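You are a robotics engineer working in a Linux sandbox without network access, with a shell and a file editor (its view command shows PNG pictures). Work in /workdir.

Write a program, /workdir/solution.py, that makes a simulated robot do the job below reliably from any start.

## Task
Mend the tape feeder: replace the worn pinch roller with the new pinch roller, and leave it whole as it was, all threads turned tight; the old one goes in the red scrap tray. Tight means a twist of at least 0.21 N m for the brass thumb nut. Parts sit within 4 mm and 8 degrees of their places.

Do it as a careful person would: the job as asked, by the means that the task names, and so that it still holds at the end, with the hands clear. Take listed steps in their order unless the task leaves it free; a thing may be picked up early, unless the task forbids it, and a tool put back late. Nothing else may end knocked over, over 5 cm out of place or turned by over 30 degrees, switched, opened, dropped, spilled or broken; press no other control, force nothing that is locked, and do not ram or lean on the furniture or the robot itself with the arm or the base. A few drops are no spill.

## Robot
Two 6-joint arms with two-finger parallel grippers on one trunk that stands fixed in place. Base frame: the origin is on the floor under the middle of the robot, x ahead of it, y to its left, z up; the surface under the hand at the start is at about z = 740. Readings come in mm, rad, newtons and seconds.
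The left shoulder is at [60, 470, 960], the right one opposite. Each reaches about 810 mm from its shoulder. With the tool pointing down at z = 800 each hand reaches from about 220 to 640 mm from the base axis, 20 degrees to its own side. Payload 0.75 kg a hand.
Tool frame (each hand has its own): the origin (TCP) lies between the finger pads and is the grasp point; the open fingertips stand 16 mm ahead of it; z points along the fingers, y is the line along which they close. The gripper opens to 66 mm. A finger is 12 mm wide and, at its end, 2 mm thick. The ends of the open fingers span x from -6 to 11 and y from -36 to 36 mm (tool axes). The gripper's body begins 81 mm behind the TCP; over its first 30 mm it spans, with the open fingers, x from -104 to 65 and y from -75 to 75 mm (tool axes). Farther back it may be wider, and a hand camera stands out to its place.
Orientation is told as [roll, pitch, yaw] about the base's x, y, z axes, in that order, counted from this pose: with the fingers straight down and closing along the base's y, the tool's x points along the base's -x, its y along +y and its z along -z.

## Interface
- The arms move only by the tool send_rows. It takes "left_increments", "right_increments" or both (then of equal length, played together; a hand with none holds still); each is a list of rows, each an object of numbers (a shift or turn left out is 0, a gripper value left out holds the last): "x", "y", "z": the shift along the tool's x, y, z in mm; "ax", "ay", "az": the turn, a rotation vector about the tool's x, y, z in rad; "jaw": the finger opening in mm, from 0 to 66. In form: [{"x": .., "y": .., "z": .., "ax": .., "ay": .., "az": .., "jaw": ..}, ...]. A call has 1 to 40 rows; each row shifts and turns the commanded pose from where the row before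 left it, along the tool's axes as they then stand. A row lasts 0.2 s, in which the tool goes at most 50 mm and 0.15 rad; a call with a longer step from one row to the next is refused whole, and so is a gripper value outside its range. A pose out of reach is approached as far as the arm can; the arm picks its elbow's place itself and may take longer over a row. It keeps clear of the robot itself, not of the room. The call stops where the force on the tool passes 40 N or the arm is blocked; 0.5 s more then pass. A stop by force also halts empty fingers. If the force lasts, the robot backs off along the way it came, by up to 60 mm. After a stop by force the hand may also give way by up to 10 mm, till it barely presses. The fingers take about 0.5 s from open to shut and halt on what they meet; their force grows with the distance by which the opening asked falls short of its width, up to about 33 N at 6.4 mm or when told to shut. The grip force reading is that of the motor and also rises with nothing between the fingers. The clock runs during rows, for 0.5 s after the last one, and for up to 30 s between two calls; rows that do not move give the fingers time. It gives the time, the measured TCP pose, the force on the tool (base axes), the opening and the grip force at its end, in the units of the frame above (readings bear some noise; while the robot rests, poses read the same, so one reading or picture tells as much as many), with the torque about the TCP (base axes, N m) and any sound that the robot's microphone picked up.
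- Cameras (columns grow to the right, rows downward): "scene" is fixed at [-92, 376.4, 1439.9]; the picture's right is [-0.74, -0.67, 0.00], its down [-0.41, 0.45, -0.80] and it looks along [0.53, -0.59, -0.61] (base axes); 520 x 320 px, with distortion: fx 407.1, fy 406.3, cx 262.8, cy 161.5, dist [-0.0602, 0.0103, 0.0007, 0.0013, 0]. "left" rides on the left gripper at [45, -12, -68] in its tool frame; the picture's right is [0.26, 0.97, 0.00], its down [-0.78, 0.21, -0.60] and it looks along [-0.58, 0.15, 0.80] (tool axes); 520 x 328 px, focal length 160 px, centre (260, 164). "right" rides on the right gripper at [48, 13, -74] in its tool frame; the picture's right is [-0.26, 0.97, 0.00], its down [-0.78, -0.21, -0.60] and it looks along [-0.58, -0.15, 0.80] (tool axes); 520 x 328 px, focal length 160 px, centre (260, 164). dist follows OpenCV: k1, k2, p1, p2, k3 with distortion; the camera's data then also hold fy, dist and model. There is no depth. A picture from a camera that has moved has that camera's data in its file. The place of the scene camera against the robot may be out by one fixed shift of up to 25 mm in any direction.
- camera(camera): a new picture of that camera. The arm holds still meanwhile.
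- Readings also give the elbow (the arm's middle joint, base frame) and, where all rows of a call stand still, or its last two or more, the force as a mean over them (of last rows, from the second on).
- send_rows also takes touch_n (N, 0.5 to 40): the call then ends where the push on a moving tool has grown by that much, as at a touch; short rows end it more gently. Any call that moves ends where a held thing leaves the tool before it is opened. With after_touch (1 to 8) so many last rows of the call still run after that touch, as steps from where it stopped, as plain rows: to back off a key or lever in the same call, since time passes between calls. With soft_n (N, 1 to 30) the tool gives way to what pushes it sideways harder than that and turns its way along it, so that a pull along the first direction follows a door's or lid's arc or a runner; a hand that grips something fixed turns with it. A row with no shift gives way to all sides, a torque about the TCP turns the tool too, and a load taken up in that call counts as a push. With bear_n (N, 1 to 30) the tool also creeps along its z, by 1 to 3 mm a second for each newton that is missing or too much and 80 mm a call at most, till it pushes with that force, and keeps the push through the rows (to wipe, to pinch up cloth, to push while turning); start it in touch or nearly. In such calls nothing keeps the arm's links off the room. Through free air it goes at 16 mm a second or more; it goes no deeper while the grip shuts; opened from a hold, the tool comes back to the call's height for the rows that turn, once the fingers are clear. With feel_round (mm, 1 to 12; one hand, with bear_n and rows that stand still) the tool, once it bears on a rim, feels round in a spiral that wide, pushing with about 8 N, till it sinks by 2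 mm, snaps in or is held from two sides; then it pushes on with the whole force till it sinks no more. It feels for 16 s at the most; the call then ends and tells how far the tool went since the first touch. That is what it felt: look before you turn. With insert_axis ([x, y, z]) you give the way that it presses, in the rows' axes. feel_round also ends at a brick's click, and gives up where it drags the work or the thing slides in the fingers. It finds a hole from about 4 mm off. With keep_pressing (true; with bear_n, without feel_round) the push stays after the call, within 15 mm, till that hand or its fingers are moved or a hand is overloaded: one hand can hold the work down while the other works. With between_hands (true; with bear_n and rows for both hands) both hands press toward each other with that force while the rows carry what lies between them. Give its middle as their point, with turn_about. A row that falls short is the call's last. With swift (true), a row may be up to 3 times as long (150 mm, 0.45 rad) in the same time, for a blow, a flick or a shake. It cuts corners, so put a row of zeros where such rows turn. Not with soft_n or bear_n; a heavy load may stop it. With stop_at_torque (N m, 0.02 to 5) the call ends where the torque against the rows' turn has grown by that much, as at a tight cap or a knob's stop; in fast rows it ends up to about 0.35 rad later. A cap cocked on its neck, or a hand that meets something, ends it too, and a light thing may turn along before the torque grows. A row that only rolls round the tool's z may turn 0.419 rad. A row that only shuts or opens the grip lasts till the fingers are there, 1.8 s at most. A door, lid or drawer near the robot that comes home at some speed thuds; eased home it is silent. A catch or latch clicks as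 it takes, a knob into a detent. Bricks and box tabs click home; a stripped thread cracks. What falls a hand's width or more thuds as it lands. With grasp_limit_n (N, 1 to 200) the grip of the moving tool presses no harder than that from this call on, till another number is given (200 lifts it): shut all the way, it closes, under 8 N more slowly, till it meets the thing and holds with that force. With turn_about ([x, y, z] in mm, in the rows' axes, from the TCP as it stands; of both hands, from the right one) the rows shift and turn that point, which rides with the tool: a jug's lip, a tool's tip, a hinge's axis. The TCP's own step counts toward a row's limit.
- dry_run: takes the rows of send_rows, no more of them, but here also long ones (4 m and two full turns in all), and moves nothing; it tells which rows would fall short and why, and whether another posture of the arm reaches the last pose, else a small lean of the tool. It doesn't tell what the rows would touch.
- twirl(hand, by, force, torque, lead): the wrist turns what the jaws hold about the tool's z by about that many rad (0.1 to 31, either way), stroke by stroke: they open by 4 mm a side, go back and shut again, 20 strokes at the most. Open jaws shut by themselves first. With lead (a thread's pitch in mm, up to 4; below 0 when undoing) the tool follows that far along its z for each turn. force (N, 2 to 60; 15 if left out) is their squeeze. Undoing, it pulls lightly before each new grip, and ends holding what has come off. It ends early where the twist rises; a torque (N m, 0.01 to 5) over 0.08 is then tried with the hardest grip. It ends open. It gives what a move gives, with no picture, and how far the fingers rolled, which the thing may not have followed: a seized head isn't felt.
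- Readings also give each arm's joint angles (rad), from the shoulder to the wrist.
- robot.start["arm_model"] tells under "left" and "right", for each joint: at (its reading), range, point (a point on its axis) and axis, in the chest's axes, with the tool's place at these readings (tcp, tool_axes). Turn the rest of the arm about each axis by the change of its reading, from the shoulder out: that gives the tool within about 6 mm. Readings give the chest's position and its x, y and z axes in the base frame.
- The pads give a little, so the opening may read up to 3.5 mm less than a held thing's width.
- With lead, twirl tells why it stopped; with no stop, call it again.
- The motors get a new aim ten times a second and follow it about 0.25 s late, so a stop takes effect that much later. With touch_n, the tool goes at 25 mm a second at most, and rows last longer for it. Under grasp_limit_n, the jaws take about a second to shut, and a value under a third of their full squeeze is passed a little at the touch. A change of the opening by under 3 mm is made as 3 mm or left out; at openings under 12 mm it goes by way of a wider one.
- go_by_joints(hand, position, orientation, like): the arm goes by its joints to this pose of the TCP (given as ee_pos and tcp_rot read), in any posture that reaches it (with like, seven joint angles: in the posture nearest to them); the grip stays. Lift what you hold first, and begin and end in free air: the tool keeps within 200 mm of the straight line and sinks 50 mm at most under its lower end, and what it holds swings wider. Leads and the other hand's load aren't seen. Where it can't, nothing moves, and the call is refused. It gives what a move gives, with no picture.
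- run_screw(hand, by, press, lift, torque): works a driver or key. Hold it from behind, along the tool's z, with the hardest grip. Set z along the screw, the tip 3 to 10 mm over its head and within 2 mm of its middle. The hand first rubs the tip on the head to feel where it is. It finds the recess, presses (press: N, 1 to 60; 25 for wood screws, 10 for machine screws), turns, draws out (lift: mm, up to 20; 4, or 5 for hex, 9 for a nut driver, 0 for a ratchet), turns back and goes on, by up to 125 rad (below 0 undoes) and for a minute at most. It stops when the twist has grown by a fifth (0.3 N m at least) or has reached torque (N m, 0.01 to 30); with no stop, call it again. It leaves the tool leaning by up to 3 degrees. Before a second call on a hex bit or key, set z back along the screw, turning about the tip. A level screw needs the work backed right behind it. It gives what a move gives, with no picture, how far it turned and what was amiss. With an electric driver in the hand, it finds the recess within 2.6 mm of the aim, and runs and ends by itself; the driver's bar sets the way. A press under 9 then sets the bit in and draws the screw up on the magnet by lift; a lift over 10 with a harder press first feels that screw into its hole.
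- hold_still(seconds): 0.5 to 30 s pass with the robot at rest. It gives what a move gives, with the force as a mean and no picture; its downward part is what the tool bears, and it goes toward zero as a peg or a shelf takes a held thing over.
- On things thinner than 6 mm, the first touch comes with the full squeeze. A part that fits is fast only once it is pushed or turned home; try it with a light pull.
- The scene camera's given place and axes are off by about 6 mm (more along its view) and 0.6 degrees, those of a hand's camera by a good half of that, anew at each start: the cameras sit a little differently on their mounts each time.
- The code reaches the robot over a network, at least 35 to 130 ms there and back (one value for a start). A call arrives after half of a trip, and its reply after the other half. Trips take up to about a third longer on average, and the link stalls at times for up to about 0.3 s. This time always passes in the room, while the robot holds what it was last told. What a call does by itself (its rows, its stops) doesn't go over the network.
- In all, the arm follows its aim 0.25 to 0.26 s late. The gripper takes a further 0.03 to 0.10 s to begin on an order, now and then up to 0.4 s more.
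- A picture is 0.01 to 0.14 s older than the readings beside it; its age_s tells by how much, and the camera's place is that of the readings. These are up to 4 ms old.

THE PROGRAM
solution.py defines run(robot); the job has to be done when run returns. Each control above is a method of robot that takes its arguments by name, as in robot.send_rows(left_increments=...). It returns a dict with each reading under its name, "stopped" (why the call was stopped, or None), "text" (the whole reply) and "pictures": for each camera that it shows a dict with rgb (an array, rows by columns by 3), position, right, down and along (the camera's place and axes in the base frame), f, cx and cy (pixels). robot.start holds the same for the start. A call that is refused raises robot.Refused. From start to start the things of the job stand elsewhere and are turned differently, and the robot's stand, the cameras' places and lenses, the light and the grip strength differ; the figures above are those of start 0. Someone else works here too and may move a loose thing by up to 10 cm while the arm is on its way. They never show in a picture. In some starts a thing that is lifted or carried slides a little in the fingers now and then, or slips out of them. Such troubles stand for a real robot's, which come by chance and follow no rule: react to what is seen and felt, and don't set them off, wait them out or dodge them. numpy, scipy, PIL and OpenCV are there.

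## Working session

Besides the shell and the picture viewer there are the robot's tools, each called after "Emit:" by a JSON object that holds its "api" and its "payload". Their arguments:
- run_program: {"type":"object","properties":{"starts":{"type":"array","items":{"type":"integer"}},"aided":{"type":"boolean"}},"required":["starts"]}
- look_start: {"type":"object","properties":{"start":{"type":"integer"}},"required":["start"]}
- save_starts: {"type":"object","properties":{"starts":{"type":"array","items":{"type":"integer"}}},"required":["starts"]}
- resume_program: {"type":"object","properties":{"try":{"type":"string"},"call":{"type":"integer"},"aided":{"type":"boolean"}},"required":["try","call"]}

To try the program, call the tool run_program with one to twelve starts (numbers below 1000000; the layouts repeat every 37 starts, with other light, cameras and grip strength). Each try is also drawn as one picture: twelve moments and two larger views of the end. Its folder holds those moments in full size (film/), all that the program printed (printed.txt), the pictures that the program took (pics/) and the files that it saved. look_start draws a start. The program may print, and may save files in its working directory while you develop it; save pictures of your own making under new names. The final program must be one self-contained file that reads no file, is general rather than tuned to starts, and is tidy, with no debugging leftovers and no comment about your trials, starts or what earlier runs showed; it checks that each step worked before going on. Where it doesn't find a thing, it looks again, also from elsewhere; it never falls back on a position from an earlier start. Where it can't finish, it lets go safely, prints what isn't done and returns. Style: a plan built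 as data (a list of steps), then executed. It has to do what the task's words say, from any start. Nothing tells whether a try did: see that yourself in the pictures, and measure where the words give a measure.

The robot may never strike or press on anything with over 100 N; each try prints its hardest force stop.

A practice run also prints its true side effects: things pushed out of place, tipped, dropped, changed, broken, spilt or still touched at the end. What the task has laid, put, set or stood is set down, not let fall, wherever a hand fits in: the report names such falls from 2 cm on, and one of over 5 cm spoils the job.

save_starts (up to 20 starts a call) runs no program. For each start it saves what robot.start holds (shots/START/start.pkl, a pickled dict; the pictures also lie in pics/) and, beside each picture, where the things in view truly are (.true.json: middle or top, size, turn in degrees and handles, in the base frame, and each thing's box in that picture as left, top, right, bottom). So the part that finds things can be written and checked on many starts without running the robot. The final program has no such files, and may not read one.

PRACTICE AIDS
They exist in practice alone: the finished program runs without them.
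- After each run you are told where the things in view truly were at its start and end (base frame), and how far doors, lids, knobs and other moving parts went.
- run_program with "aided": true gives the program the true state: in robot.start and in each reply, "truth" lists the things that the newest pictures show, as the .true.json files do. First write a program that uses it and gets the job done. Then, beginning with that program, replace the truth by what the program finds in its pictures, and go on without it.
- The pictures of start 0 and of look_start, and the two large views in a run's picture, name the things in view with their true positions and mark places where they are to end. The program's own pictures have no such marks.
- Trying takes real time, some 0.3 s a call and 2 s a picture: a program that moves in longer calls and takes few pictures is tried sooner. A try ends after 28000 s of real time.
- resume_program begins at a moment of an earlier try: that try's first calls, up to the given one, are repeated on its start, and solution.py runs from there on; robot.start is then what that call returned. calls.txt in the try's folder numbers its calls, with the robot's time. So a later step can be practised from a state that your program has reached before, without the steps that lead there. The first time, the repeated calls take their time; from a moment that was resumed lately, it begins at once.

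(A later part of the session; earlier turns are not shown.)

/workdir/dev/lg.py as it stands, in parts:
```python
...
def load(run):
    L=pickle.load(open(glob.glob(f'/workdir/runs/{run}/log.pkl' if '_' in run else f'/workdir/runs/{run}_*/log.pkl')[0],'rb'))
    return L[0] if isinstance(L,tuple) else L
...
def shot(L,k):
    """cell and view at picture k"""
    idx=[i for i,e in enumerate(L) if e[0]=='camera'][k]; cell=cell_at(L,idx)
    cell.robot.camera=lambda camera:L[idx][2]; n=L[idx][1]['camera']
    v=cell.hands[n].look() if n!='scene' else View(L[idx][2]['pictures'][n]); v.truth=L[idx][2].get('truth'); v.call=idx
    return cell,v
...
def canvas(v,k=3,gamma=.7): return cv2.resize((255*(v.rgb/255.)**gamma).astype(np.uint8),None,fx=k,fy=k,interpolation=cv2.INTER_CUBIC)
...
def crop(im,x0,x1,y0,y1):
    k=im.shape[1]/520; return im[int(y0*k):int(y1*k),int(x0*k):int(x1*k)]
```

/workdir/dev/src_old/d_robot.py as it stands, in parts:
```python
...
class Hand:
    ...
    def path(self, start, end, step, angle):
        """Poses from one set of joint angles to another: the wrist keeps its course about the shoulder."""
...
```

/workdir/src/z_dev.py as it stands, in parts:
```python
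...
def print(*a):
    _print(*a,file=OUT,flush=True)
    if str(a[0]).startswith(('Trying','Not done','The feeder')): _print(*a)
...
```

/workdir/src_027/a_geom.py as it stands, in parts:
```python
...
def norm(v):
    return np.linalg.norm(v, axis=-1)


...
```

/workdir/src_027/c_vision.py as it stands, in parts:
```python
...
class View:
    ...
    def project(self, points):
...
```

```bash
cd /workdir; cat dev/lg.py; cat src/z_dev.py
```

```text
import sys,glob,pickle,numpy as np,cv2
np.set_printoptions(suppress=True,linewidth=220,precision=2)
exec(''.join(open(f).read() for f in sorted(glob.glob('/workdir/src/[a-i]_*.py'))))
sys.path.insert(0,'/workdir/dev'); from mont import montage
def load(run):
    L=pickle.load(open(glob.glob(f'/workdir/runs/{run}/log.pkl' if '_' in run else f'/workdir/runs/{run}_*/log.pkl')[0],'rb'))
    return L[0] if isinstance(L,tuple) else L
class Stub:
    def __init__(s,L): s.start=L[0][2]
def cell_at(L,idx):
    """cell as it was after call idx"""
    c=Cell(Stub(L)); c.state=[e[2] for e in L[:idx+1] if 'left_ee_pos' in e[2]][-1]
    s=L[min(idx+1,len(L)-1)][3]
    if s and 'things' in s:
        c.calibration.x,c.calibration.P=s['x'].copy(),s['P'].astype(float)
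        for k,p in {**c.parts,'tray':c.tray,'rest':c.rest,'leaflet':c.leaflet,'frame':c.frame}.items(): p.fitted,p.pose,p.grip,p.last_seen,p.decoys=copy.deepcopy(s['things'][k])
        for n,h in c.hands.items(): h.aim=s['aim'][n].copy(); h.held=c.parts[s['held'][n][0]] if s['held'][n] else None
    if s and 'parts' in s:
        c.calibration.x,c.calibration.P=s['x'].copy(),s['P'].copy()
        for k,p in c.parts.items(): p.fitted,p.pose,p.grip=s['parts'][k]
        for n,h in c.hands.items(): h.aim=s['aim'][n].copy(); h.held=c.parts[s['held'][n][0]] if s['held'][n] else None
    return c
def shot(L,k):
    """cell and view at picture k"""
    idx=[i for i,e in enumerate(L) if e[0]=='camera'][k]; cell=cell_at(L,idx)
    cell.robot.camera=lambda camera:L[idx][2]; n=L[idx][1]['camera']
    v=cell.hands[n].look() if n!='scene' else View(L[idx][2]['pictures'][n]); v.truth=L[idx][2].get('truth'); v.call=idx
    return cell,v
def trace(run,a,b,hand):
    L=load(run)
    for i in range(a,min(b,len(L))):
        if L[i][0]=='camera': print(i,'camera'); continue
        c=cell_at(L,i); h=c.hands[hand]; h.aim=L[i][3]["aim"][hand]; F=inv(c.calibration.feeder())@h.pose(); A=inv(c.calibration.feeder())@c.calibration.tool(hand,h.aim)
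        rows=L[i][1].get(hand+'_increments',[])
        print(i,L[i][0][:4],len(rows),'t',c.state['t'],'inF',F[:3,3].round(1),'aim',A[:3,3].round(1),'q',h.joints().round(3),'lag',((h.aim-h.joints())*1000).round().astype(int),'F',h.reading('wrist_force'),h.reading('opening'),L[i][2]['stopped'] or '')
def canvas(v,k=3,gamma=.7): return cv2.resize((255*(v.rgb/255.)**gamma).astype(np.uint8),None,fx=k,fy=k,interpolation=cv2.INTER_CUBIC)
def over(im,v,model,T,col=(255,0,255),outline=False):
    k=im.shape[1]/v.rgb.shape[1]; i=model.visible(inv(T)[:3,3],outline)
    for u in v.project(carry(T,model.points[i])):
        if abs(u).max()<2000: cv2.circle(im,tuple(np.round(((u+.5)*k-.5)*8).astype(int)),7,col,-1,cv2.LINE_AA,3)
    return im
def crop(im,x0,x1,y0,y1):
    k=im.shape[1]/520; return im[int(y0*k):int(y1*k),int(x0*k):int(x1*k)]


# ---- dev
import pickle, time, functools, zlib
RESUME=None; LOG=[]; OUT=open('out.txt','w'); VERB=True
_print=print
def print(*a):
    _print(*a,file=OUT,flush=True)
    if str(a[0]).startswith(('Trying','Not done','The feeder')): _print(*a)
np.set_printoptions(suppress=True,linewidth=250,precision=2)
def things(c): return {**c.parts,'tray':c.tray,'rest':c.rest,'leaflet':c.leaflet,'frame':c.frame}
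def snapshot(c,full=False):
    return dict(x=c.calibration.x.copy(),P=c.calibration.P.astype(float if full else np.float32),aim={n:h.aim.copy() for n,h in c.hands.items()},play={n:h.extra_play.copy() for n,h in c.hands.items()},
        held={n:[k for k,p in c.parts.items() if p is h.held] for n,h in c.hands.items()},things={k:copy.deepcopy((p.fitted,p.pose,p.grip,p.last_seen,p.decoys)) for k,p in things(c).items()},calibrated=set(c.calibrated),surveys=c.surveys,
        bare=c.bare.copy() if full and c.bare is not None else None)
def restore(c,s):
    c.calibration.x,c.calibration.P=s['x'].copy(),s['P'].astype(float); c.calibrated=set(s['calibrated']); c.bare=s['bare']; c.surveys=s['surveys']
    for k,p in things(c).items(): p.fitted,p.pose,p.grip,p.last_seen,p.decoys=copy.deepcopy(s['things'][k])
    for n,h in c.hands.items(): h.aim=s['aim'][n].copy(); h.extra_play=s['play'][n].copy(); h.held=c.parts[s['held'][n][0]] if s['held'][n] else None
MARKS={}
class Proxy:
    def __init__(s,robot):
        s.robot=robot; s.start=robot.start; s.Refused=robot.Refused; s.npic=0; s.cell=None
        if RESUME:
            old,marks=pickle.load(open('/workdir/runs/%s/log.pkl'%RESUME[0],'rb')); n,s.snap=marks[RESUME[1]]
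            LOG.extend(old[:n+1]); s.start=old[0][2]; s.npic=sum(e[0]=='camera' for e in LOG); MARKS.update({k:v for k,v in marks.items() if v[0]<=n})
        else: LOG.append(('start',{},s.start,None))
    def __getattr__(s,name):
        def f(**k):
            snap=snapshot(s.cell) if s.cell else None
            try: r=getattr(s.robot,name)(**k)
            except s.robot.Refused as e: print('  REFUSED',name,str(e)[:150]); raise
            LOG.append((name,k,r,snap))
            if name=='camera': print('  [pic %d call %d %s]'%(s.npic,len(LOG)-1,k['camera'])); s.npic+=1
            else:
                t=[l for l in r['text'].split('\n') if l and not l.startswith(('t:','left_','right_','chest','left joints','right joints')) and 'stops so far' not in l]
                t=[l for l in t if 'by its joints' not in l]
                if r.get('stopped') or t: print('  [call %d %s]'%(len(LOG)-1,name),r.get('stopped'),t)
            return r
        return f
def mark(cell,name): MARKS[name]=(len(LOG)-1,snapshot(cell,True)); print('==== MARK',name,'call',len(LOG)-1,'t',cell.state['t'])
def show(tag,h,T=None):
    m=h.miss(T) if T is not None else np.zeros(6); F=inv(h.cell.calibration.feeder())@h.pose()
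    print(tag,h.name[0],'t',h.cell.state['t'],'inF',F[:3,3].round(1),'miss',m[:3].round(1),np.degrees(m[3:]).round(1),'lag',((h.aim-h.joints())*1000).round().astype(int),'q6 %.2f'%h.joints()[5],'F',h.reading('wrist_force'),h.reading('ft_torque'),'jaw',h.reading('opening'),h.reading('grasp_force'))
def truth(name):
    for e in LOG[::-1]:
        t=[t for t in e[2].get('truth') or [] if t['name']==name and 'centre' in t]
        if t: return t
    return []
def tpose(t,z=None): return frame([*t['centre'][:2],t['centre'][2] if z is None else z],rz(np.radians(t['yaw'])))
def parts(keys=('nut','bridge','pinch')):
    tr=LOG[-1][2].get('truth')
    if not tr or not truth('tape feeder frame'): return
    f=truth('tape feeder frame')[0]; F=tpose(f,TABLE)
    print('     truth',f['centre'],f['yaw'],[(t['name'][:9],(carry(inv(F),t['centre'])).round(1).tolist(),t['yaw'],t['tilt']) for t in tr if 'centre' in t and t['name']!='thumb nut' and any(k in t['name'] for k in keys)])
def wrapm(cls,name,after):
    f=getattr(cls,name)
    def g(self,*a,**k):
        r=f(self,*a,**k); after(self,r,*a,**k); return r
    setattr(cls,name,g)
def wrapf(name,after,before=None):
    f=globals()[name]
    def g(*a,**k):
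        if before: before(*a,**k)
        r=f(*a,**k); after and after(r,*a,**k); return r
    globals()[name]=g
def _bf(self,r,view,model,guess,spread,*a,**k):
    v=to_vector(inv(guess)@r[0]); print('     fit',len(model.solids),'share %.2f'%r[1],v[:3].round(1),np.degrees(v[3:]).round(1))
def brief(T): return None if T is None else (*T[:3,3].round().astype(int).tolist(),round(np.degrees(bearing(T[:,0]))))
wrapm(Cell,'best_fit',_bf)
wrapm(Cell,'learn_mount',lambda s,r,v: print('     mount',r,s.calibration.mount(v.hand)[:3,3].round(1)))
wrapm(Cell,'learn_grip',lambda s,r,v: print('     grip',r,s.hands[v.hand].held.grip[:3,3].round(1),'z axis',s.hands[v.hand].held.grip[:3,2].round(3)))
wrapm(Hand,'look',lambda s,r: parts())
wrapm(Hand,'settle',lambda s,r,T,**k: show('  settle',s,T))
wrapm(Hand,'nudge',lambda s,r,T: show('      nudge',s,T))
wrapm(Strokes,'take',lambda s,r,a: show('  take',s.hand,s.pose(a)))
wrapm(Strokes,'go_back',lambda s,r,a,b: show('  back',s.hand,s.pose(b)))
wrapm(Hand,'way_across',lambda s,r,T: (len(r)>1 or s.room_along([s.pose(),*r])<35) and print('  DETOUR',len(r),'room %.0f direct %.0f'%(s.room_along([s.pose(),*r]),s.room_along([s.pose(),T]))))
wrapm(Hand,'lower',lambda s,r,T,*a,**k: show('  lower',s,T))
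wrapm(Hand,'feel_down',lambda s,r: show('  FEEL',s))
wrapm(Hand,'lift',lambda s,r,*a,**k: show('  lift %s'%r,s))
wrapm(Hand,'travel',lambda s,r,T,**k: show('  travel',s,T))
wrapm(Hand,'move',lambda s,r,*T,**k: k.get('step')==3 and show('      step',s,T[-1]))
wrapm(Strokes,'turn',lambda s,r,a,b,**k: show('  turn %.2f>%.2f h %.2f twist %.2f'%(a,b,r,s.twist()),s.hand))
wrapm(Strokes,'approach',lambda s,r,a: print('  strokes lean',s.lean,'sweep',s.sweep))
wrapm(Strokes,'tighten',lambda s,r,a: r and print('  TIGHT %.2f lean %.2f'%(s.twist(),s.lean)))
wrapf('search',lambda r,o,solids,*a,**k: print('     search',solids[0].paint,[('%.2f'%s,brief(T)) for s,T in r]))
wrapf('map_table',lambda r,c,v: print('  MAP',{k:brief(c.pose_of(t)) for k,t in things(c).items()}))
wrapf('note_on_feeder',lambda r,c,p,seen: print('     seen',p.name,(inv(c.calibration.feeder()@p.seat)@seen)[:3,3].round(1),p.fitted is not None))
wrapf('is_bare',lambda r,c,v,p,T: print('     bare',r,brief(T)))
wrapf('plan_way',lambda r,c,p,g: print('  WAY',p.name,r[0].name,'lean %.0f'%np.degrees(np.arccos(min(1,-r[1][2,2]))),'grasp',(inv(c.pose_of(p))@r[1])[:3,3].round(),'direct' if r[2] is g else brief(r[2][0][1])))
wrapf('close_in',lambda r,c,h,p,T: print('  CLOSE_IN',r is not None,'cost %.2f'%grip_cost(c,h,p,c.pose_of(p),T if r is None else r,-2)))
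_n=[0]
def _fh(c): _n[0]=len(LOG); mark(c,'%d recover %d'%(STEP[0],len(LOG)-1))
wrapf('free_hands',None,_fh)
STEP=[0]
def run(robot):
    p=Proxy(robot); cell=Cell(p); p.cell=cell; first=0
    if RESUME:
        restore(cell,p.snap); cell.state=[e[2] for e in LOG if 'left_ee_pos' in e[2]][-1]; print('resumed',cell.state['t'],robot.start.get('t')); first=int(RESUME[1].split()[0])
    try:
        if 'experiment' in globals(): return experiment(cell)
        if RESUME and 'recover' in RESUME[1]:
            STEP[0]=first; carry_out(cell,'recover',lambda c:(free_hands(c),survey(c)))
        for k,step in list(enumerate(PLAN))[first:]:
            STEP[0]=k; mark(cell,'%d'%k); print('  STEP',step[0])
            if not carry_out(cell,*step):
                carry_out(cell,'let go',free_hands); print('Not done: from',step[0]); return
        print('The feeder is mended.')
    except Exception:
        import traceback; print(traceback.format_exc()); _print(traceback.format_exc()[-220:])
    finally: pickle.dump((LOG,MARKS),open('log.pkl','wb'))
```

```bash
cd /workdir; sed -n '780,1000p' runs/032_start1013/out.txt | grep -E "settle|lower|FEEL|seen|grip|take|turn|truth|strokes|MAP|WAY|back" | sed 's/truth.*(.brass thu., \[330.2, 183.5, 6.0\], -171.0, 0),/truth/' | cut -c1-200 | head -70
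```

```text
  settle r t 728.3 inF [-318.4  -21.5   23.9] miss [ 0.8 -0.4  1.4] [ 0.1 -0.3  0.2] lag [ 5  2 -1 -3  2  2] q6 -0.17 F [2.3, 0.7, 3.4] [-0.03, 0.19, -0.07] jaw 44.9 0.1
  settle r t 729.1 inF [-318.3  -20.5   17.2] miss [-0.1 -0.  -0.3] [-0.1  0.   0. ] lag [  2   0 -10   1  -6   5] q6 -0.16 F [-5.1, -2.8, 3.8] [-0.04, 0.23, -0.01] jaw 44.9 0.0
     truth ('brass thu', [316.6, 26.2, 12.0], -145.0, 180), ('worn pinc', [176.8, 80.7, 22.0], 178.0, 0)]
     grip True [-0.6  0.  12. ] z axis [ 0.   -0.01 -1.  ]
     truth ('brass thu', [68.0, 1.5, 148.0], -98.0, 180), ('worn pinc', [176.8, 80.7, 22.0], 178.0, 0)]
     grip True [-1.2 -0.3 13.1] z axis [ 0.02  0.   -1.  ]
  settle r t 741.1 inF [-70.8   0.6 132.9] miss [-0.2  0.3 -1.2] [0.  0.2 0.3] lag [  0 -44   1  -2  -1   1] q6 -0.49 F [6.6, 8.5, -1.3] [-0.19, 0.1, 0.01] jaw 26.1 32.9
     truth ('brass thu', [69.3, 0.9, 119.0], -96.0, 176), ('worn pinc', [176.8, 80.7, 22.0], 178.0, 0)]
     grip True [-0.7 -0.1 13.7] z axis [-0.02 -0.01 -1.  ]
  settle r t 746.0 inF [-71.    0.4 129.7] miss [-0.1  0.1 -0.5] [ 0.   0.1 -0.1] lag [ -2  -4 -14  -1   3  -3] q6 -0.49 F [-6.8, -6.5, -0.9] [0.14, -0.12, -0.05] jaw 26.1 32.4
  lower r t 751.2 inF [-71.3   0.  119.6] miss [ 0.1 -0.4 -0.1] [-0.1  0.  -0.1] lag [ 2 -4  0  0 -8 -5] q6 -0.49 F [-1.1, -2.6, 3.3] [-0.16, 0.21, -0.03] jaw 26.1 33.2
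     truth ('brass thu', [69.3, 0.9, 103.0], -96.0, 180), ('worn pinc', [176.8, 80.7, 22.0], 178.0, 0)]
     seen thumb nut [-1.5  0.2  2.5] True
     truth ('brass thu', [69.3, 0.9, 103.0], -96.0, 180), ('worn pinc', [176.8, 80.7, 22.0], 178.0, 0)]
     truth ('brass thu', [69.3, 0.9, 103.0], -96.0, 180), ('worn pinc', [176.8, 80.7, 22.0], 178.0, 0)]
     seen thumb nut [-0.1  0.4 -1.1] True
  strokes lean 0 sweep 2.87
  settle r t 765.6 inF [-70.2  -0.2 117.4] miss [ 0.1 -0.2 -0.2] [-0.  -0.1 -0. ] lag [ -3 -43   1   3   0  -1] q6 -2.87 F [4.2, 5.2, -2.7] [0.18, -0.08, -0.05] jaw 45.2 0.0
  take r t 768.3 inF [-70.1  -0.1 117.3] miss [ 0.1 -0.1 -0. ] [-0.  -0.1 -0. ] lag [  0  -1   4   1 -11   1] q6 -2.87 F [1.2, 1.9, 11.0] [-0.29, 0.25, 0.02] jaw 27.1 33.8
  turn -2.87>-1.34 h 0.80 twist 0.03 r t 769.8 inF [-70.1  -0.5 117.1] miss [0. 0. 0.] [0. 0. 0.] lag [ 0  0  0  1 -5 18] q6 -1.35 F [-3.6, -1.7, 9.2] [0.03, -0.02, 0.03] jaw 27.1 32.8
  turn -1.34>-1.19 h 0.78 twist 0.06 r t 770.6 inF [-70.   -0.4 117.1] miss [0. 0. 0.] [0. 0. 0.] lag [ 1  0  0  0 -5 16] q6 -1.20 F [2.3, 0.7, 10.6] [-0.2, 0.16, 0.06] jaw 27.1 32.8
  turn -1.19>-1.04 h 0.75 twist 0.13 r t 771.4 inF [-69.9  -0.6 117.1] miss [0. 0. 0.] [0. 0. 0.] lag [ 0  1  0  2 -3 14] q6 -1.05 F [1.4, 1.8, 11.8] [-0.24, 0.15, 0.13] jaw 27.1 33.0
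  turn -1.04>-0.89 h 0.73 twist 0.04 r t 772.2 inF [-70.   -0.6 117.1] miss [0. 0. 0.] [0. 0. 0.] lag [ 1  1  0  0 -4 15] q6 -0.90 F [-1.4, -1.1, 8.9] [0.01, -0.02, 0.04] jaw 27.1 33.4
  turn -0.89>-0.74 h 0.70 twist 0.04 r t 773.2 inF [-69.9  -0.5 117.1] miss [0. 0. 0.] [0. 0. 0.] lag [ 1  0  0  0 -4 10] q6 -0.75 F [-1.4, -1.8, 5.8] [0.08, -0.1, 0.04] jaw 27.1 32.9
  turn -0.74>-0.59 h 0.68 twist 0.13 r t 774.0 inF [-69.9  -0.6 117.1] miss [0. 0. 0.] [0. 0. 0.] lag [ 1  0  1  0 -4 15] q6 -0.60 F [0.9, 1.4, 9.9] [-0.27, 0.1, 0.13] jaw 27.1 33.3
  turn -0.59>-0.44 h 0.66 twist 0.07 r t 774.8 inF [-69.9  -1.  117.3] miss [0. 0. 0.] [0. 0. 0.] lag [ 1  1  0  1 -3 15] q6 -0.45 F [0.0, 0.2, 10.8] [-0.12, 0.08, 0.07] jaw 27.1 33.2
  turn -0.44>-0.29 h 0.63 twist 0.07 r t 775.6 inF [-69.9  -0.9 117.3] miss [0. 0. 0.] [0. 0. 0.] lag [ 1  1  0  1 -3 15] q6 -0.30 F [0.5, 0.7, 10.6] [-0.26, 0.1, 0.07] jaw 27.1 32.7
  turn -0.29>-0.14 h 0.61 twist 0.05 r t 776.5 inF [-69.9  -1.  117.3] miss [0. 0. 0.] [0. 0. 0.] lag [ 1  1  0  2 -2 13] q6 -0.15 F [2.6, 1.0, 12.7] [-0.28, 0.12, 0.05] jaw 27.1 32.9
  turn -0.14>0.01 h 0.59 twist 0.04 r t 777.3 inF [-69.8  -1.1 117.3] miss [0. 0. 0.] [0. 0. 0.] lag [ 0  1  1  3 -3 10] q6 0.01 F [3.2, 1.5, 12.1] [-0.22, 0.15, 0.04] jaw 27.1 32.9
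  turn 0.01>0.16 h 0.56 twist 0.14 r t 778.1 inF [-69.9  -1.2 117.3] miss [0. 0. 0.] [0. 0. 0.] lag [ 0  2 -1  4  0 11] q6 0.15 F [2.8, 1.7, 12.1] [-0.26, 0.16, 0.14] jaw 27.1 32.9
  turn 0.16>0.31 h 0.54 twist 0.06 r t 779.0 inF [-69.9  -1.2 117.3] miss [0. 0. 0.] [0. 0. 0.] lag [ 0  1  0  4 -3  9] q6 0.31 F [1.5, 1.1, 12.2] [-0.28, 0.15, 0.06] jaw 27.1 32.9
  turn 0.31>0.46 h 0.51 twist 0.05 r t 779.9 inF [-70.   -1.2 117.3] miss [0. 0. 0.] [0. 0. 0.] lag [ 0  2 -1  6 -1  8] q6 0.46 F [-2.5, -3.0, 7.8] [0.07, -0.04, 0.05] jaw 27.1 33.1
  turn 0.46>0.61 h 0.49 twist 0.13 r t 780.7 inF [-70.   -1.2 117.3] miss [0. 0. 0.] [0. 0. 0.] lag [ 0  2 -2  5 -1 14] q6 0.60 F [1.4, -0.4, 10.5] [-0.27, 0.12, 0.13] jaw 27.1 33.5
  turn 0.61>0.76 h 0.47 twist 0.08 r t 781.5 inF [-70.1  -1.2 117.3] miss [0. 0. 0.] [0. 0. 0.] lag [ 1  1 -1  4 -2 15] q6 0.75 F [-0.2, 0.5, 11.3] [-0.19, 0.06, 0.08] jaw 27.1 33.4
  turn 0.76>0.91 h 0.44 twist 0.07 r t 782.4 inF [-70.2  -1.3 117.3] miss [0. 0. 0.] [0. 0. 0.] lag [ 0  2 -1  5 -2 16] q6 0.90 F [-0.2, -0.3, 10.5] [-0.26, 0.09, 0.07] jaw 27.1 33.2
  turn 0.91>1.06 h 0.42 twist 0.09 r t 783.2 inF [-70.2  -1.3 117.3] miss [0. 0. 0.] [0. 0. 0.] lag [ 1  1 -1  4 -2 17] q6 1.05 F [1.0, -0.2, 10.6] [-0.25, 0.13, 0.09] jaw 27.1 32.8
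  turn 1.06>1.21 h 0.39 twist 0.10 r t 784.0 inF [-70.3  -1.3 117.3] miss [0. 0. 0.] [0. 0. 0.] lag [ 1  2 -1  5 -2 14] q6 1.20 F [-2.3, -3.0, 7.6] [-0.07, -0.11, 0.1] jaw 27.1 33.0
  turn 1.21>1.36 h 0.37 twist 0.10 r t 784.8 inF [-70.3  -1.3 117.3] miss [0. 0. 0.] [0. 0. 0.] lag [ 0  1 -1  5 -3 12] q6 1.35 F [-1.2, -2.9, 9.0] [-0.09, -0.04, 0.1] jaw 27.1 33.1
  turn 1.36>1.51 h 0.35 twist 0.11 r t 785.6 inF [-70.2  -0.9 117.3] miss [0. 0. 0.] [0. 0. 0.] lag [ 0  2 -1  5 -2 16] q6 1.50 F [-0.2, -1.1, 9.0] [-0.13, -0.02, 0.11] jaw 27.1 33.2
  turn 1.51>1.66 h 0.32 twist 0.11 r t 786.5 inF [-70.2  -0.9 117.2] miss [0. 0. 0.] [0. 0. 0.] lag [ 0  1 -1  5 -3 11] q6 1.65 F [-2.2, -3.1, 9.7] [-0.14, 0.0, 0.11] jaw 27.1 33.2
  turn 1.66>1.81 h 0.30 twist 0.15 r t 787.3 inF [-70.3  -0.9 117.2] miss [0. 0. 0.] [0. 0. 0.] lag [ 0  1  0  5 -4 16] q6 1.80 F [0.2, -0.8, 12.5] [-0.13, 0.07, 0.15] jaw 27.1 33.1
  turn 1.81>1.96 h 0.27 twist 0.12 r t 788.1 inF [-70.4  -0.8 117.2] miss [0. 0. 0.] [0. 0. 0.] lag [-1  2 -2  5 -3 14] q6 1.95 F [-1.1, -0.8, 10.3] [-0.16, 0.12, 0.12] jaw 27.1 33.0
  turn 1.96>2.11 h 0.25 twist 0.09 r t 788.9 inF [-70.5  -0.8 117.2] miss [0. 0. 0.] [0. 0. 0.] lag [ 0  2 -2  4 -2 15] q6 2.10 F [-0.2, 0.0, 9.5] [-0.16, 0.16, 0.09] jaw 27.1 32.9
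  turn 2.11>2.26 h 0.23 twist 0.12 r t 789.7 inF [-70.4  -0.7 117.2] miss [0. 0. 0.] [0. 0. 0.] lag [ 0  2 -2  2 -2  9] q6 2.26 F [2.2, 2.2, 12.1] [-0.2, 0.21, 0.12] jaw 27.1 32.6
  turn 2.26>2.41 h 0.20 twist 0.10 r t 790.8 inF [-70.3  -0.7 117.2] miss [0. 0. 0.] [0. 0. 0.] lag [ 0  2 -2  2 -2  9] q6 2.41 F [-2.2, -3.3, 8.1] [0.03, -0.07, 0.1] jaw 27.1 33.2
  turn 2.41>2.56 h 0.18 twist 0.09 r t 791.6 inF [-70.2  -0.6 117.2] miss [0. 0. 0.] [0. 0. 0.] lag [ 0  2 -2  2 -2 14] q6 2.55 F [0.2, -2.2, 9.8] [-0.12, 0.08, 0.09] jaw 27.1 33.0
  turn 2.56>2.71 h 0.16 twist 0.08 r t 792.4 inF [-70.2  -0.6 117.1] miss [0. 0. 0.] [0. 0. 0.] lag [ 0  2 -2  2 -2 14] q6 2.70 F [0.1, -0.1, 9.5] [-0.2, 0.08, 0.08] jaw 27.1 32.5
  turn 2.71>2.86 h 0.13 twist 0.12 r t 793.3 inF [-70.2  -0.5 117.1] miss [0. 0. 0.] [0. 0. 0.] lag [ 0  2 -2  1 -2 15] q6 2.85 F [1.1, -0.1, 10.5] [-0.26, 0.1, 0.12] jaw 27.1 32.9
  turn 2.86>3.01 h 0.11 twist 0.11 r t 794.1 inF [-70.2  -0.5 117.1] miss [0. 0. 0.] [0. 0. 0.] lag [ 0  2 -3  2 -1 14] q6 3.00 F [2.4, 1.3, 12.7] [-0.26, 0.13, 0.11] jaw 27.1 32.5
  settle r t 797.2 inF [-68.9  -0.1 123.4] miss [0.5 1.  1.1] [ 0.2 -0.2 -0. ] lag [ 1 -3 -4  1 -5  0] q6 2.87 F [-1.6, -1.4, 1.1] [-0.17, 0.17, -0.01] jaw 41.9 0.1
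     truth ('brass thu', [69.3, 0.9, 103.0], -72.0, 180), ('worn pinc', [176.8, 80.7, 22.0], 178.0, 0)]
     seen thumb nut [ 0.1 -0.4 -0.6] True
  back r t 802.2 inF [-69.1  -0.7 122.7] miss [0.9 0.6 6.3] [ 0.1 -0.3 -0.1] lag [  0 -25  -7   4   1  -7] q6 -2.87 F [0.5, -0.5, -0.7] [0.05, 0.05, -0.09] jaw 41.9 0.1
  settle r t 803.4 inF [-69.3  -0.2 117.4] miss [0.4 0.6 0.5] [ 0.3 -0.1  0.3] lag [-2 -2  1  1 -2  1] q6 -2.88 F [1.2, 1.6, 3.6] [-0.11, 0.11, -0.02] jaw 41.9 0.1
  take r t 805.6 inF [-69.2  -0.8 117. ] miss [1.  0.5 0.6] [ 0.4 -0.3 -0.1] lag [ 0  1  2  2 -6 -5] q6 -2.87 F [1.0, 0.6, 15.3] [-0.28, 0.28, 0.02] jaw 26.7 33.1
  turn -2.87>-2.72 h 0.08 twist 0.06 r t 806.6 inF [-69.3  -1.2 117. ] miss [0. 0. 0.] [0. 0. 0.] lag [ 1  0  3  2 -6 10] q6 -2.74 F [-1.1, -1.9, 9.4] [-0.03, 0.02, 0.06] jaw 26.7 32.6
  turn -2.72>-2.57 h 0.06 twist 0.09 r t 807.5 inF [-69.4  -1.3 117. ] miss [0. 0. 0.] [0. 0. 0.] lag [ 2  1  3  2 -6 17] q6 -2.59 F [0.3, -0.5, 11.2] [-0.16, 0.09, 0.09] jaw 26.7 33.0
  turn -2.57>-2.42 h 0.04 twist 0.06 r t 808.3 inF [-69.5  -1.4 117. ] miss [0. 0. 0.] [0. 0. 0.] lag [ 2  1  3  2 -6 14] q6 -2.44 F [1.7, 0.9, 14.0] [-0.19, 0.12, 0.06] jaw 26.7 32.3
  turn -2.42>-2.27 h 0.01 twist 0.07 r t 809.1 inF [-69.9  -1.4 116.9] miss [0. 0. 0.] [0. 0. 0.] lag [ 2  2  0  3 -5 12] q6 -2.29 F [-2.0, -1.8, 9.6] [-0.07, 0.03, 0.07] jaw 26.7 32.7
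  turn -2.27>-2.12 h -0.01 twist 0.10 r t 809.9 inF [-70.   -1.4 116.9] miss [0. 0. 0.] [0. 0. 0.] lag [ 2  2  0  3 -5 14] q6 -2.14 F [-2.4, -3.7, 10.7] [-0.2, 0.15, 0.1] jaw 26.7 33.3
  turn -2.12>-1.97 h -0.02 twist 0.07 r t 810.8 inF [-70.   -1.4 116.9] miss [0. 0. 0.] [0. 0. 0.] lag [ 2  2  0  2 -4 17] q6 -1.99 F [0.2, -1.8, 14.0] [-0.17, 0.13, 0.07] jaw 26.7 32.3
  turn -1.97>-1.82 h -0.02 twist 0.05 r t 811.6 inF [-70.   -1.4 116.8] miss [0. 0. 0.] [0. 0. 0.] lag [ 2  2 -1  4 -3 13] q6 -1.84 F [-0.6, -2.9, 12.5] [-0.22, 0.27, 0.05] jaw 26.4 32.1
  turn -1.82>-1.67 h -0.02 twist 0.09 r t 812.4 inF [-70.1  -1.6 116.8] miss [0. 0. 0.] [0. 0. 0.] lag [ 2  2 -1  3 -4 15] q6 -1.69 F [-1.3, -2.9, 14.0] [-0.12, 0.2, 0.09] jaw 26.4 33.1
  turn -1.67>-1.52 h -0.02 twist 0.12 r t 813.2 inF [-70.2  -1.6 116.7] miss [0. 0. 0.] [0. 0. 0.] lag [ 3  2  0  3 -5 15] q6 -1.54 F [-3.6, -3.2, 15.1] [-0.05, 0.08, 0.12] jaw 26.4 33.2
  turn -1.52>-1.37 h -0.02 twist 0.10 r t 814.1 inF [-70.2  -1.5 116.7] miss [0. 0. 0.] [0. 0. 0.] lag [ 2  1  0  3 -5 13] q6 -1.39 F [-2.0, -3.7, 15.5] [-0.07, 0.14, 0.1] jaw 26.4 33.0
  turn -1.37>-1.22 h -0.02 twist 0.10 r t 814.9 inF [-70.3  -1.5 116.7] miss [0. 0. 0.] [0. 0. 0.] lag [ 2  3 -2  3 -3 15] q6 -1.24 F [-3.1, -4.1, 12.5] [-0.03, 0.1, 0.1] jaw 26.4 33.3
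  turn -1.22>-1.07 h -0.02 twist 0.12 r t 815.8 inF [-70.4  -1.4 116.7] miss [0. 0. 0.] [0. 0. 0.] lag [ 2  2  0  3 -5 17] q6 -1.09 F [-2.3, -4.5, 13.1] [0.02, 0.03, 0.12] jaw 26.4 33.3
  turn -1.07>-0.92 h -0.02 twist 0.09 r t 816.6 inF [-70.4  -1.3 116.7] miss [0. 0. 0.] [0. 0. 0.] lag [ 2  3 -3  4 -3 18] q6 -0.94 F [-1.9, -4.2, 12.3] [-0.07, 0.1, 0.09] jaw 26.4 33.6
  turn -0.92>-0.77 h -0.02 twist 0.09 r t 817.4 inF [-70.4  -1.3 116.7] miss [0. 0. 0.] [0. 0. 0.] lag [ 3  3 -2  1 -4 17] q6 -0.79 F [-1.8, -3.2, 12.2] [-0.04, 0.1, 0.09] jaw 26.4 32.7
  turn -0.77>-0.62 h -0.02 twist 0.11 r t 818.2 inF [-70.5  -1.2 116.7] miss [0. 0. 0.] [0. 0. 0.] lag [ 2  3 -3  1 -3 18] q6 -0.64 F [0.1, 0.2, 12.5] [-0.21, 0.23, 0.11] jaw 26.4 33.2
```

View /workdir/runs/032_start1013/film.png

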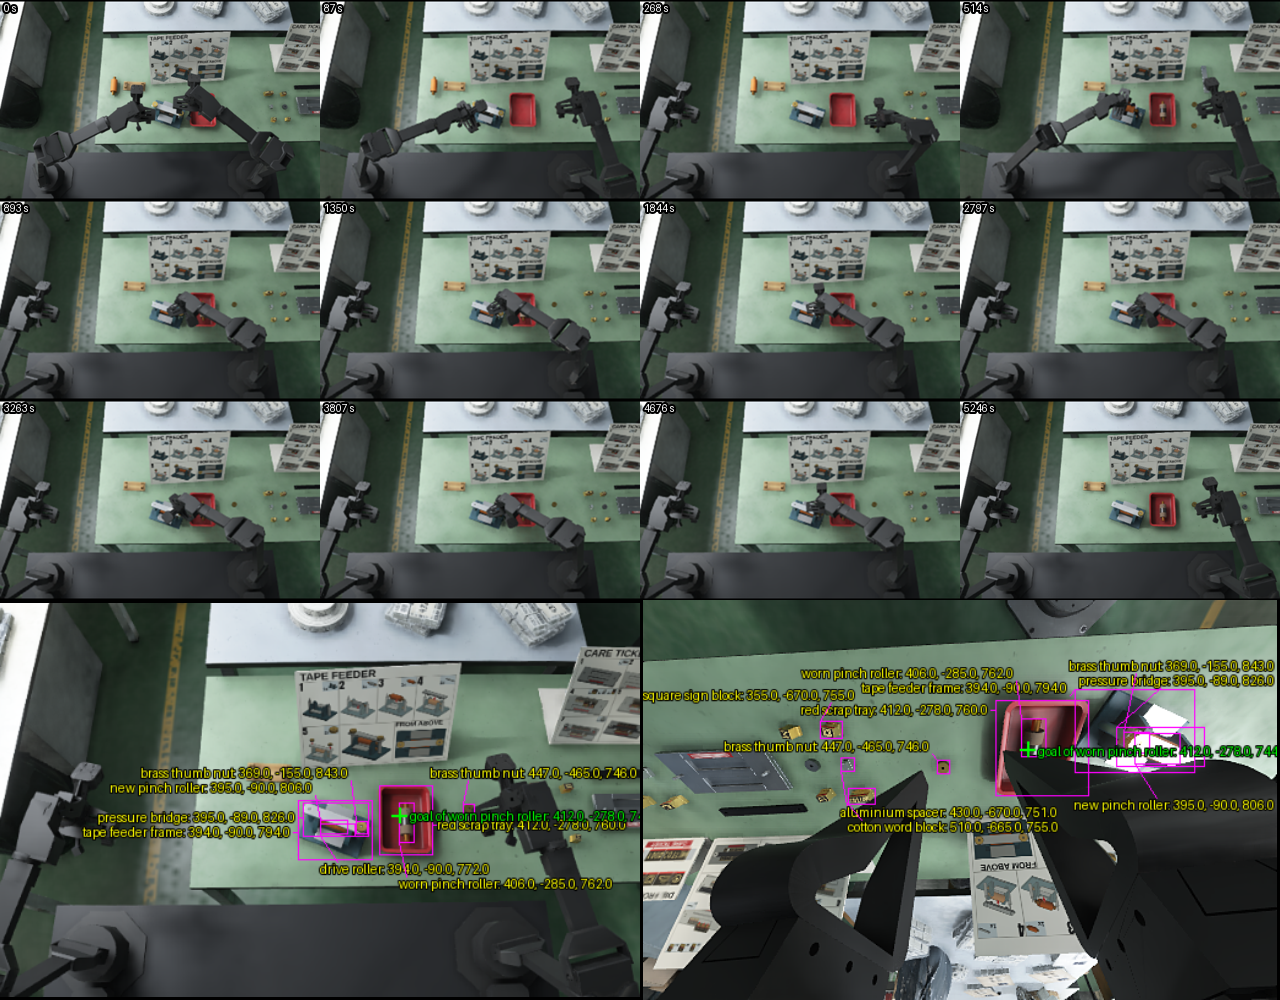

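```bash
cd /workdir/dev; cat > t40.py <<'E'
from lg import *
import os
for d in sorted(glob.glob('/workdir/runs/0[123]*')):
    if not os.path.exists(d+'/log.pkl') or int(os.path.basename(d)[:3])<16: continue
    txt=open(d+'/out.txt').read()
    if 'left the tool' not in txt and 'not in the fingers' not in txt: continue
    try: L=load(os.path.basename(d))
    except Exception as e: continue
    for i,e in enumerate(L):
        if e[2].get('stopped') and 'left the tool' in e[2]['stopped']:
            s=e[3]; held=[v[0] for v in s['held'].values() if v]
            hand=[n for n,v in s['held'].items() if v]
            key={'first nut':'brass thumb','second nut':'brass thumb','bridge':'pressure br','worn roller':'worn pinch','new roller':'new pinch'}[held[0]] if held else ''
            after={}
            for e2 in L[i+1:i+45]:
                if e2[0]=='camera':
                    tt=[(tuple(t['centre']),t['tilt']) for t in e2[2].get('truth') or [] if t['name'].startswith(key) and 'centre' in t]
                    if len(tt)>len(after): after=tt
            rows=e[1].get(hand[0]+'_increments',[]) if hand else []
            print(os.path.basename(d),i,held,'z %.0f>%.0f'%([x for x in L[:i] if 'left_ee_pos' in x[2]][-1][2][hand[0]+'_ee_pos'][2]-740,e[2][hand[0]+'_ee_pos'][2]-740) if hand else '',len(rows),e[2]['stopped'][11:17],[(int(c[2]-740),t) for c,t in after])
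E
timeout 560 python3 t40.py; grep -n -i "nut" ../src/b_shapes.py ../src/e_cell.py
```

```text
016_start11 214 ['new roller'] z 31>157 14 row 5  [(18, 58)]
016_start11 276 ['new roller'] z 26>144 20 row 4  [(18, 72)]
016_start4 354 ['worn roller'] z 24>153 17 row 6  [(18, 30)]
016_start6 185 ['bridge'] z 128>162 14 row 4  [(86, 0)]
016_start7 247 ['worn roller'] z 98>162 15 row 4  [(66, 11)]
016_start8 354 ['second nut'] z 120>123 11 row 10 [(6, 0), (109, 0)]
016_start8 408 ['bridge'] z 115>170 3 row 3  [(102, 11)]
020_start13 133 ['first nut'] z 136>140 2 row 1  [(109, 0), (103, 0)]
020_start13 626 ['first nut'] z 24>137 5 row 5  [(6, 0), (6, 0)]
020_start15 561 ['second nut'] z 27>31 5 row 1  [(6, 0), (103, 0)]
020_start23 210 ['second nut'] z 157>161 31 row 9  [(103, 0), (6, 0)]
026_start23 210 ['second nut'] z 157>161 31 row 9  [(103, 0), (6, 0)]
026_start23 333 ['worn roller'] z 89>99 2 row 2  [(66, 14)]
027_start24 366 ['new roller'] z 30>146 5 row 5  [(18, 10)]
027_start28 250 ['bridge'] z 122>122 2 row 1  [(86, 0)]
029_start1034 139 ['first nut'] z 157>158 0 ght ha [(109, 0), (103, 0)]
029_start1034 199 []  0 row 6  [(54, 0), (32, 0), (18, 0), (86, 0), (109, 0), (103, 0), (66, 0), (20, 0), (15, 0), (11, 0), (15, 0), (15, 0), (5, 0), (15, 0), (15, 0)]
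029_start1034 585 ['new roller'] z 66>52 5 row 5  [(18, 141)]
032_start1013 398 ['first nut'] z 24>161 5 row 5  [(6, 0), (6, 180)]
032_start1013 446 ['first nut'] z 24>131 4 row 4  [(6, 0), (6, 180)]
032_start6 245 ['bridge'] z 154>71 4 row 4  [(11, 0)]
032_start6 605 ['second nut'] z 26>131 5 row 5  [(103, 0), (6, 0)]
../src/b_shapes.py:96:def nut_solids():
../src/e_cell.py:56:def make_nut(side):
../src/e_cell.py:57:    return Part("thumb nut", nut_solids(), shift(side * POST_X, 0, 103), foot=6.0, width=27.0, entry=11.0,
../src/e_cell.py:80:        self.parts = {"first nut": make_nut(-1), "second nut": make_nut(1), "bridge": make_bridge(),
```

```bash
cd /workdir/dev; cat > t41.py <<'E'
from lg import *
L=load('032_start1013'); ims=[]
for k in (68,69,70,81,82,83):
    c,v=shot(L,k)
    t=min([t for t in v.truth if t['name']=='brass thumb nut' and 'centre' in t],key=lambda t:norm(v.project(np.array([t['centre']]))[0]-[260,164]))
    u=v.project(np.array([t['centre']]))[0]; print(k,t)
    im=canvas(v,6,.8); ims.append(cv2.resize(crop(im,u[0]-40,u[0]+40,u[1]-40,u[1]+40),(420,420)))
cv2.imwrite('/workdir/v/a.png',np.vstack([np.hstack(ims[:3]),np.hstack(ims[3:])])[:,:,::-1])
E
python3 t41.py
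```

```text
68 {'name': 'brass thumb nut', 'centre': [325.0, -450.0, 746.0], 'size': [28.0, 28.0, 12.0], 'yaw': -168.0, 'tilt': 0, 'foot_top_z': [740.0, 752.0]}
69 {'name': 'brass thumb nut', 'centre': [325.0, -450.0, 746.0], 'size': [28.0, 28.0, 12.0], 'yaw': -168.0, 'tilt': 0, 'foot_top_z': [740.0, 752.0]}
70 {'name': 'brass thumb nut', 'centre': [324.0, -451.0, 753.0], 'size': [28.0, 28.0, 12.0], 'yaw': -168.0, 'tilt': 1, 'foot_top_z': [747.0, 759.0]}
81 {'name': 'brass thumb nut', 'centre': [303.0, -395.0, 746.0], 'size': [28.0, 28.0, 12.0], 'yaw': -151.0, 'tilt': 180, 'foot_top_z': [740.0, 752.0]}
82 {'name': 'brass thumb nut', 'centre': [303.0, -395.0, 746.0], 'size': [28.0, 28.0, 12.0], 'yaw': -151.0, 'tilt': 180, 'foot_top_z': [740.0, 752.0]}
83 {'name': 'brass thumb nut', 'centre': [302.0, -394.0, 752.0], 'size': [28.0, 28.0, 12.0], 'yaw': -151.0, 'tilt': 180, 'foot_top_z': [745.0, 758.0]}
```

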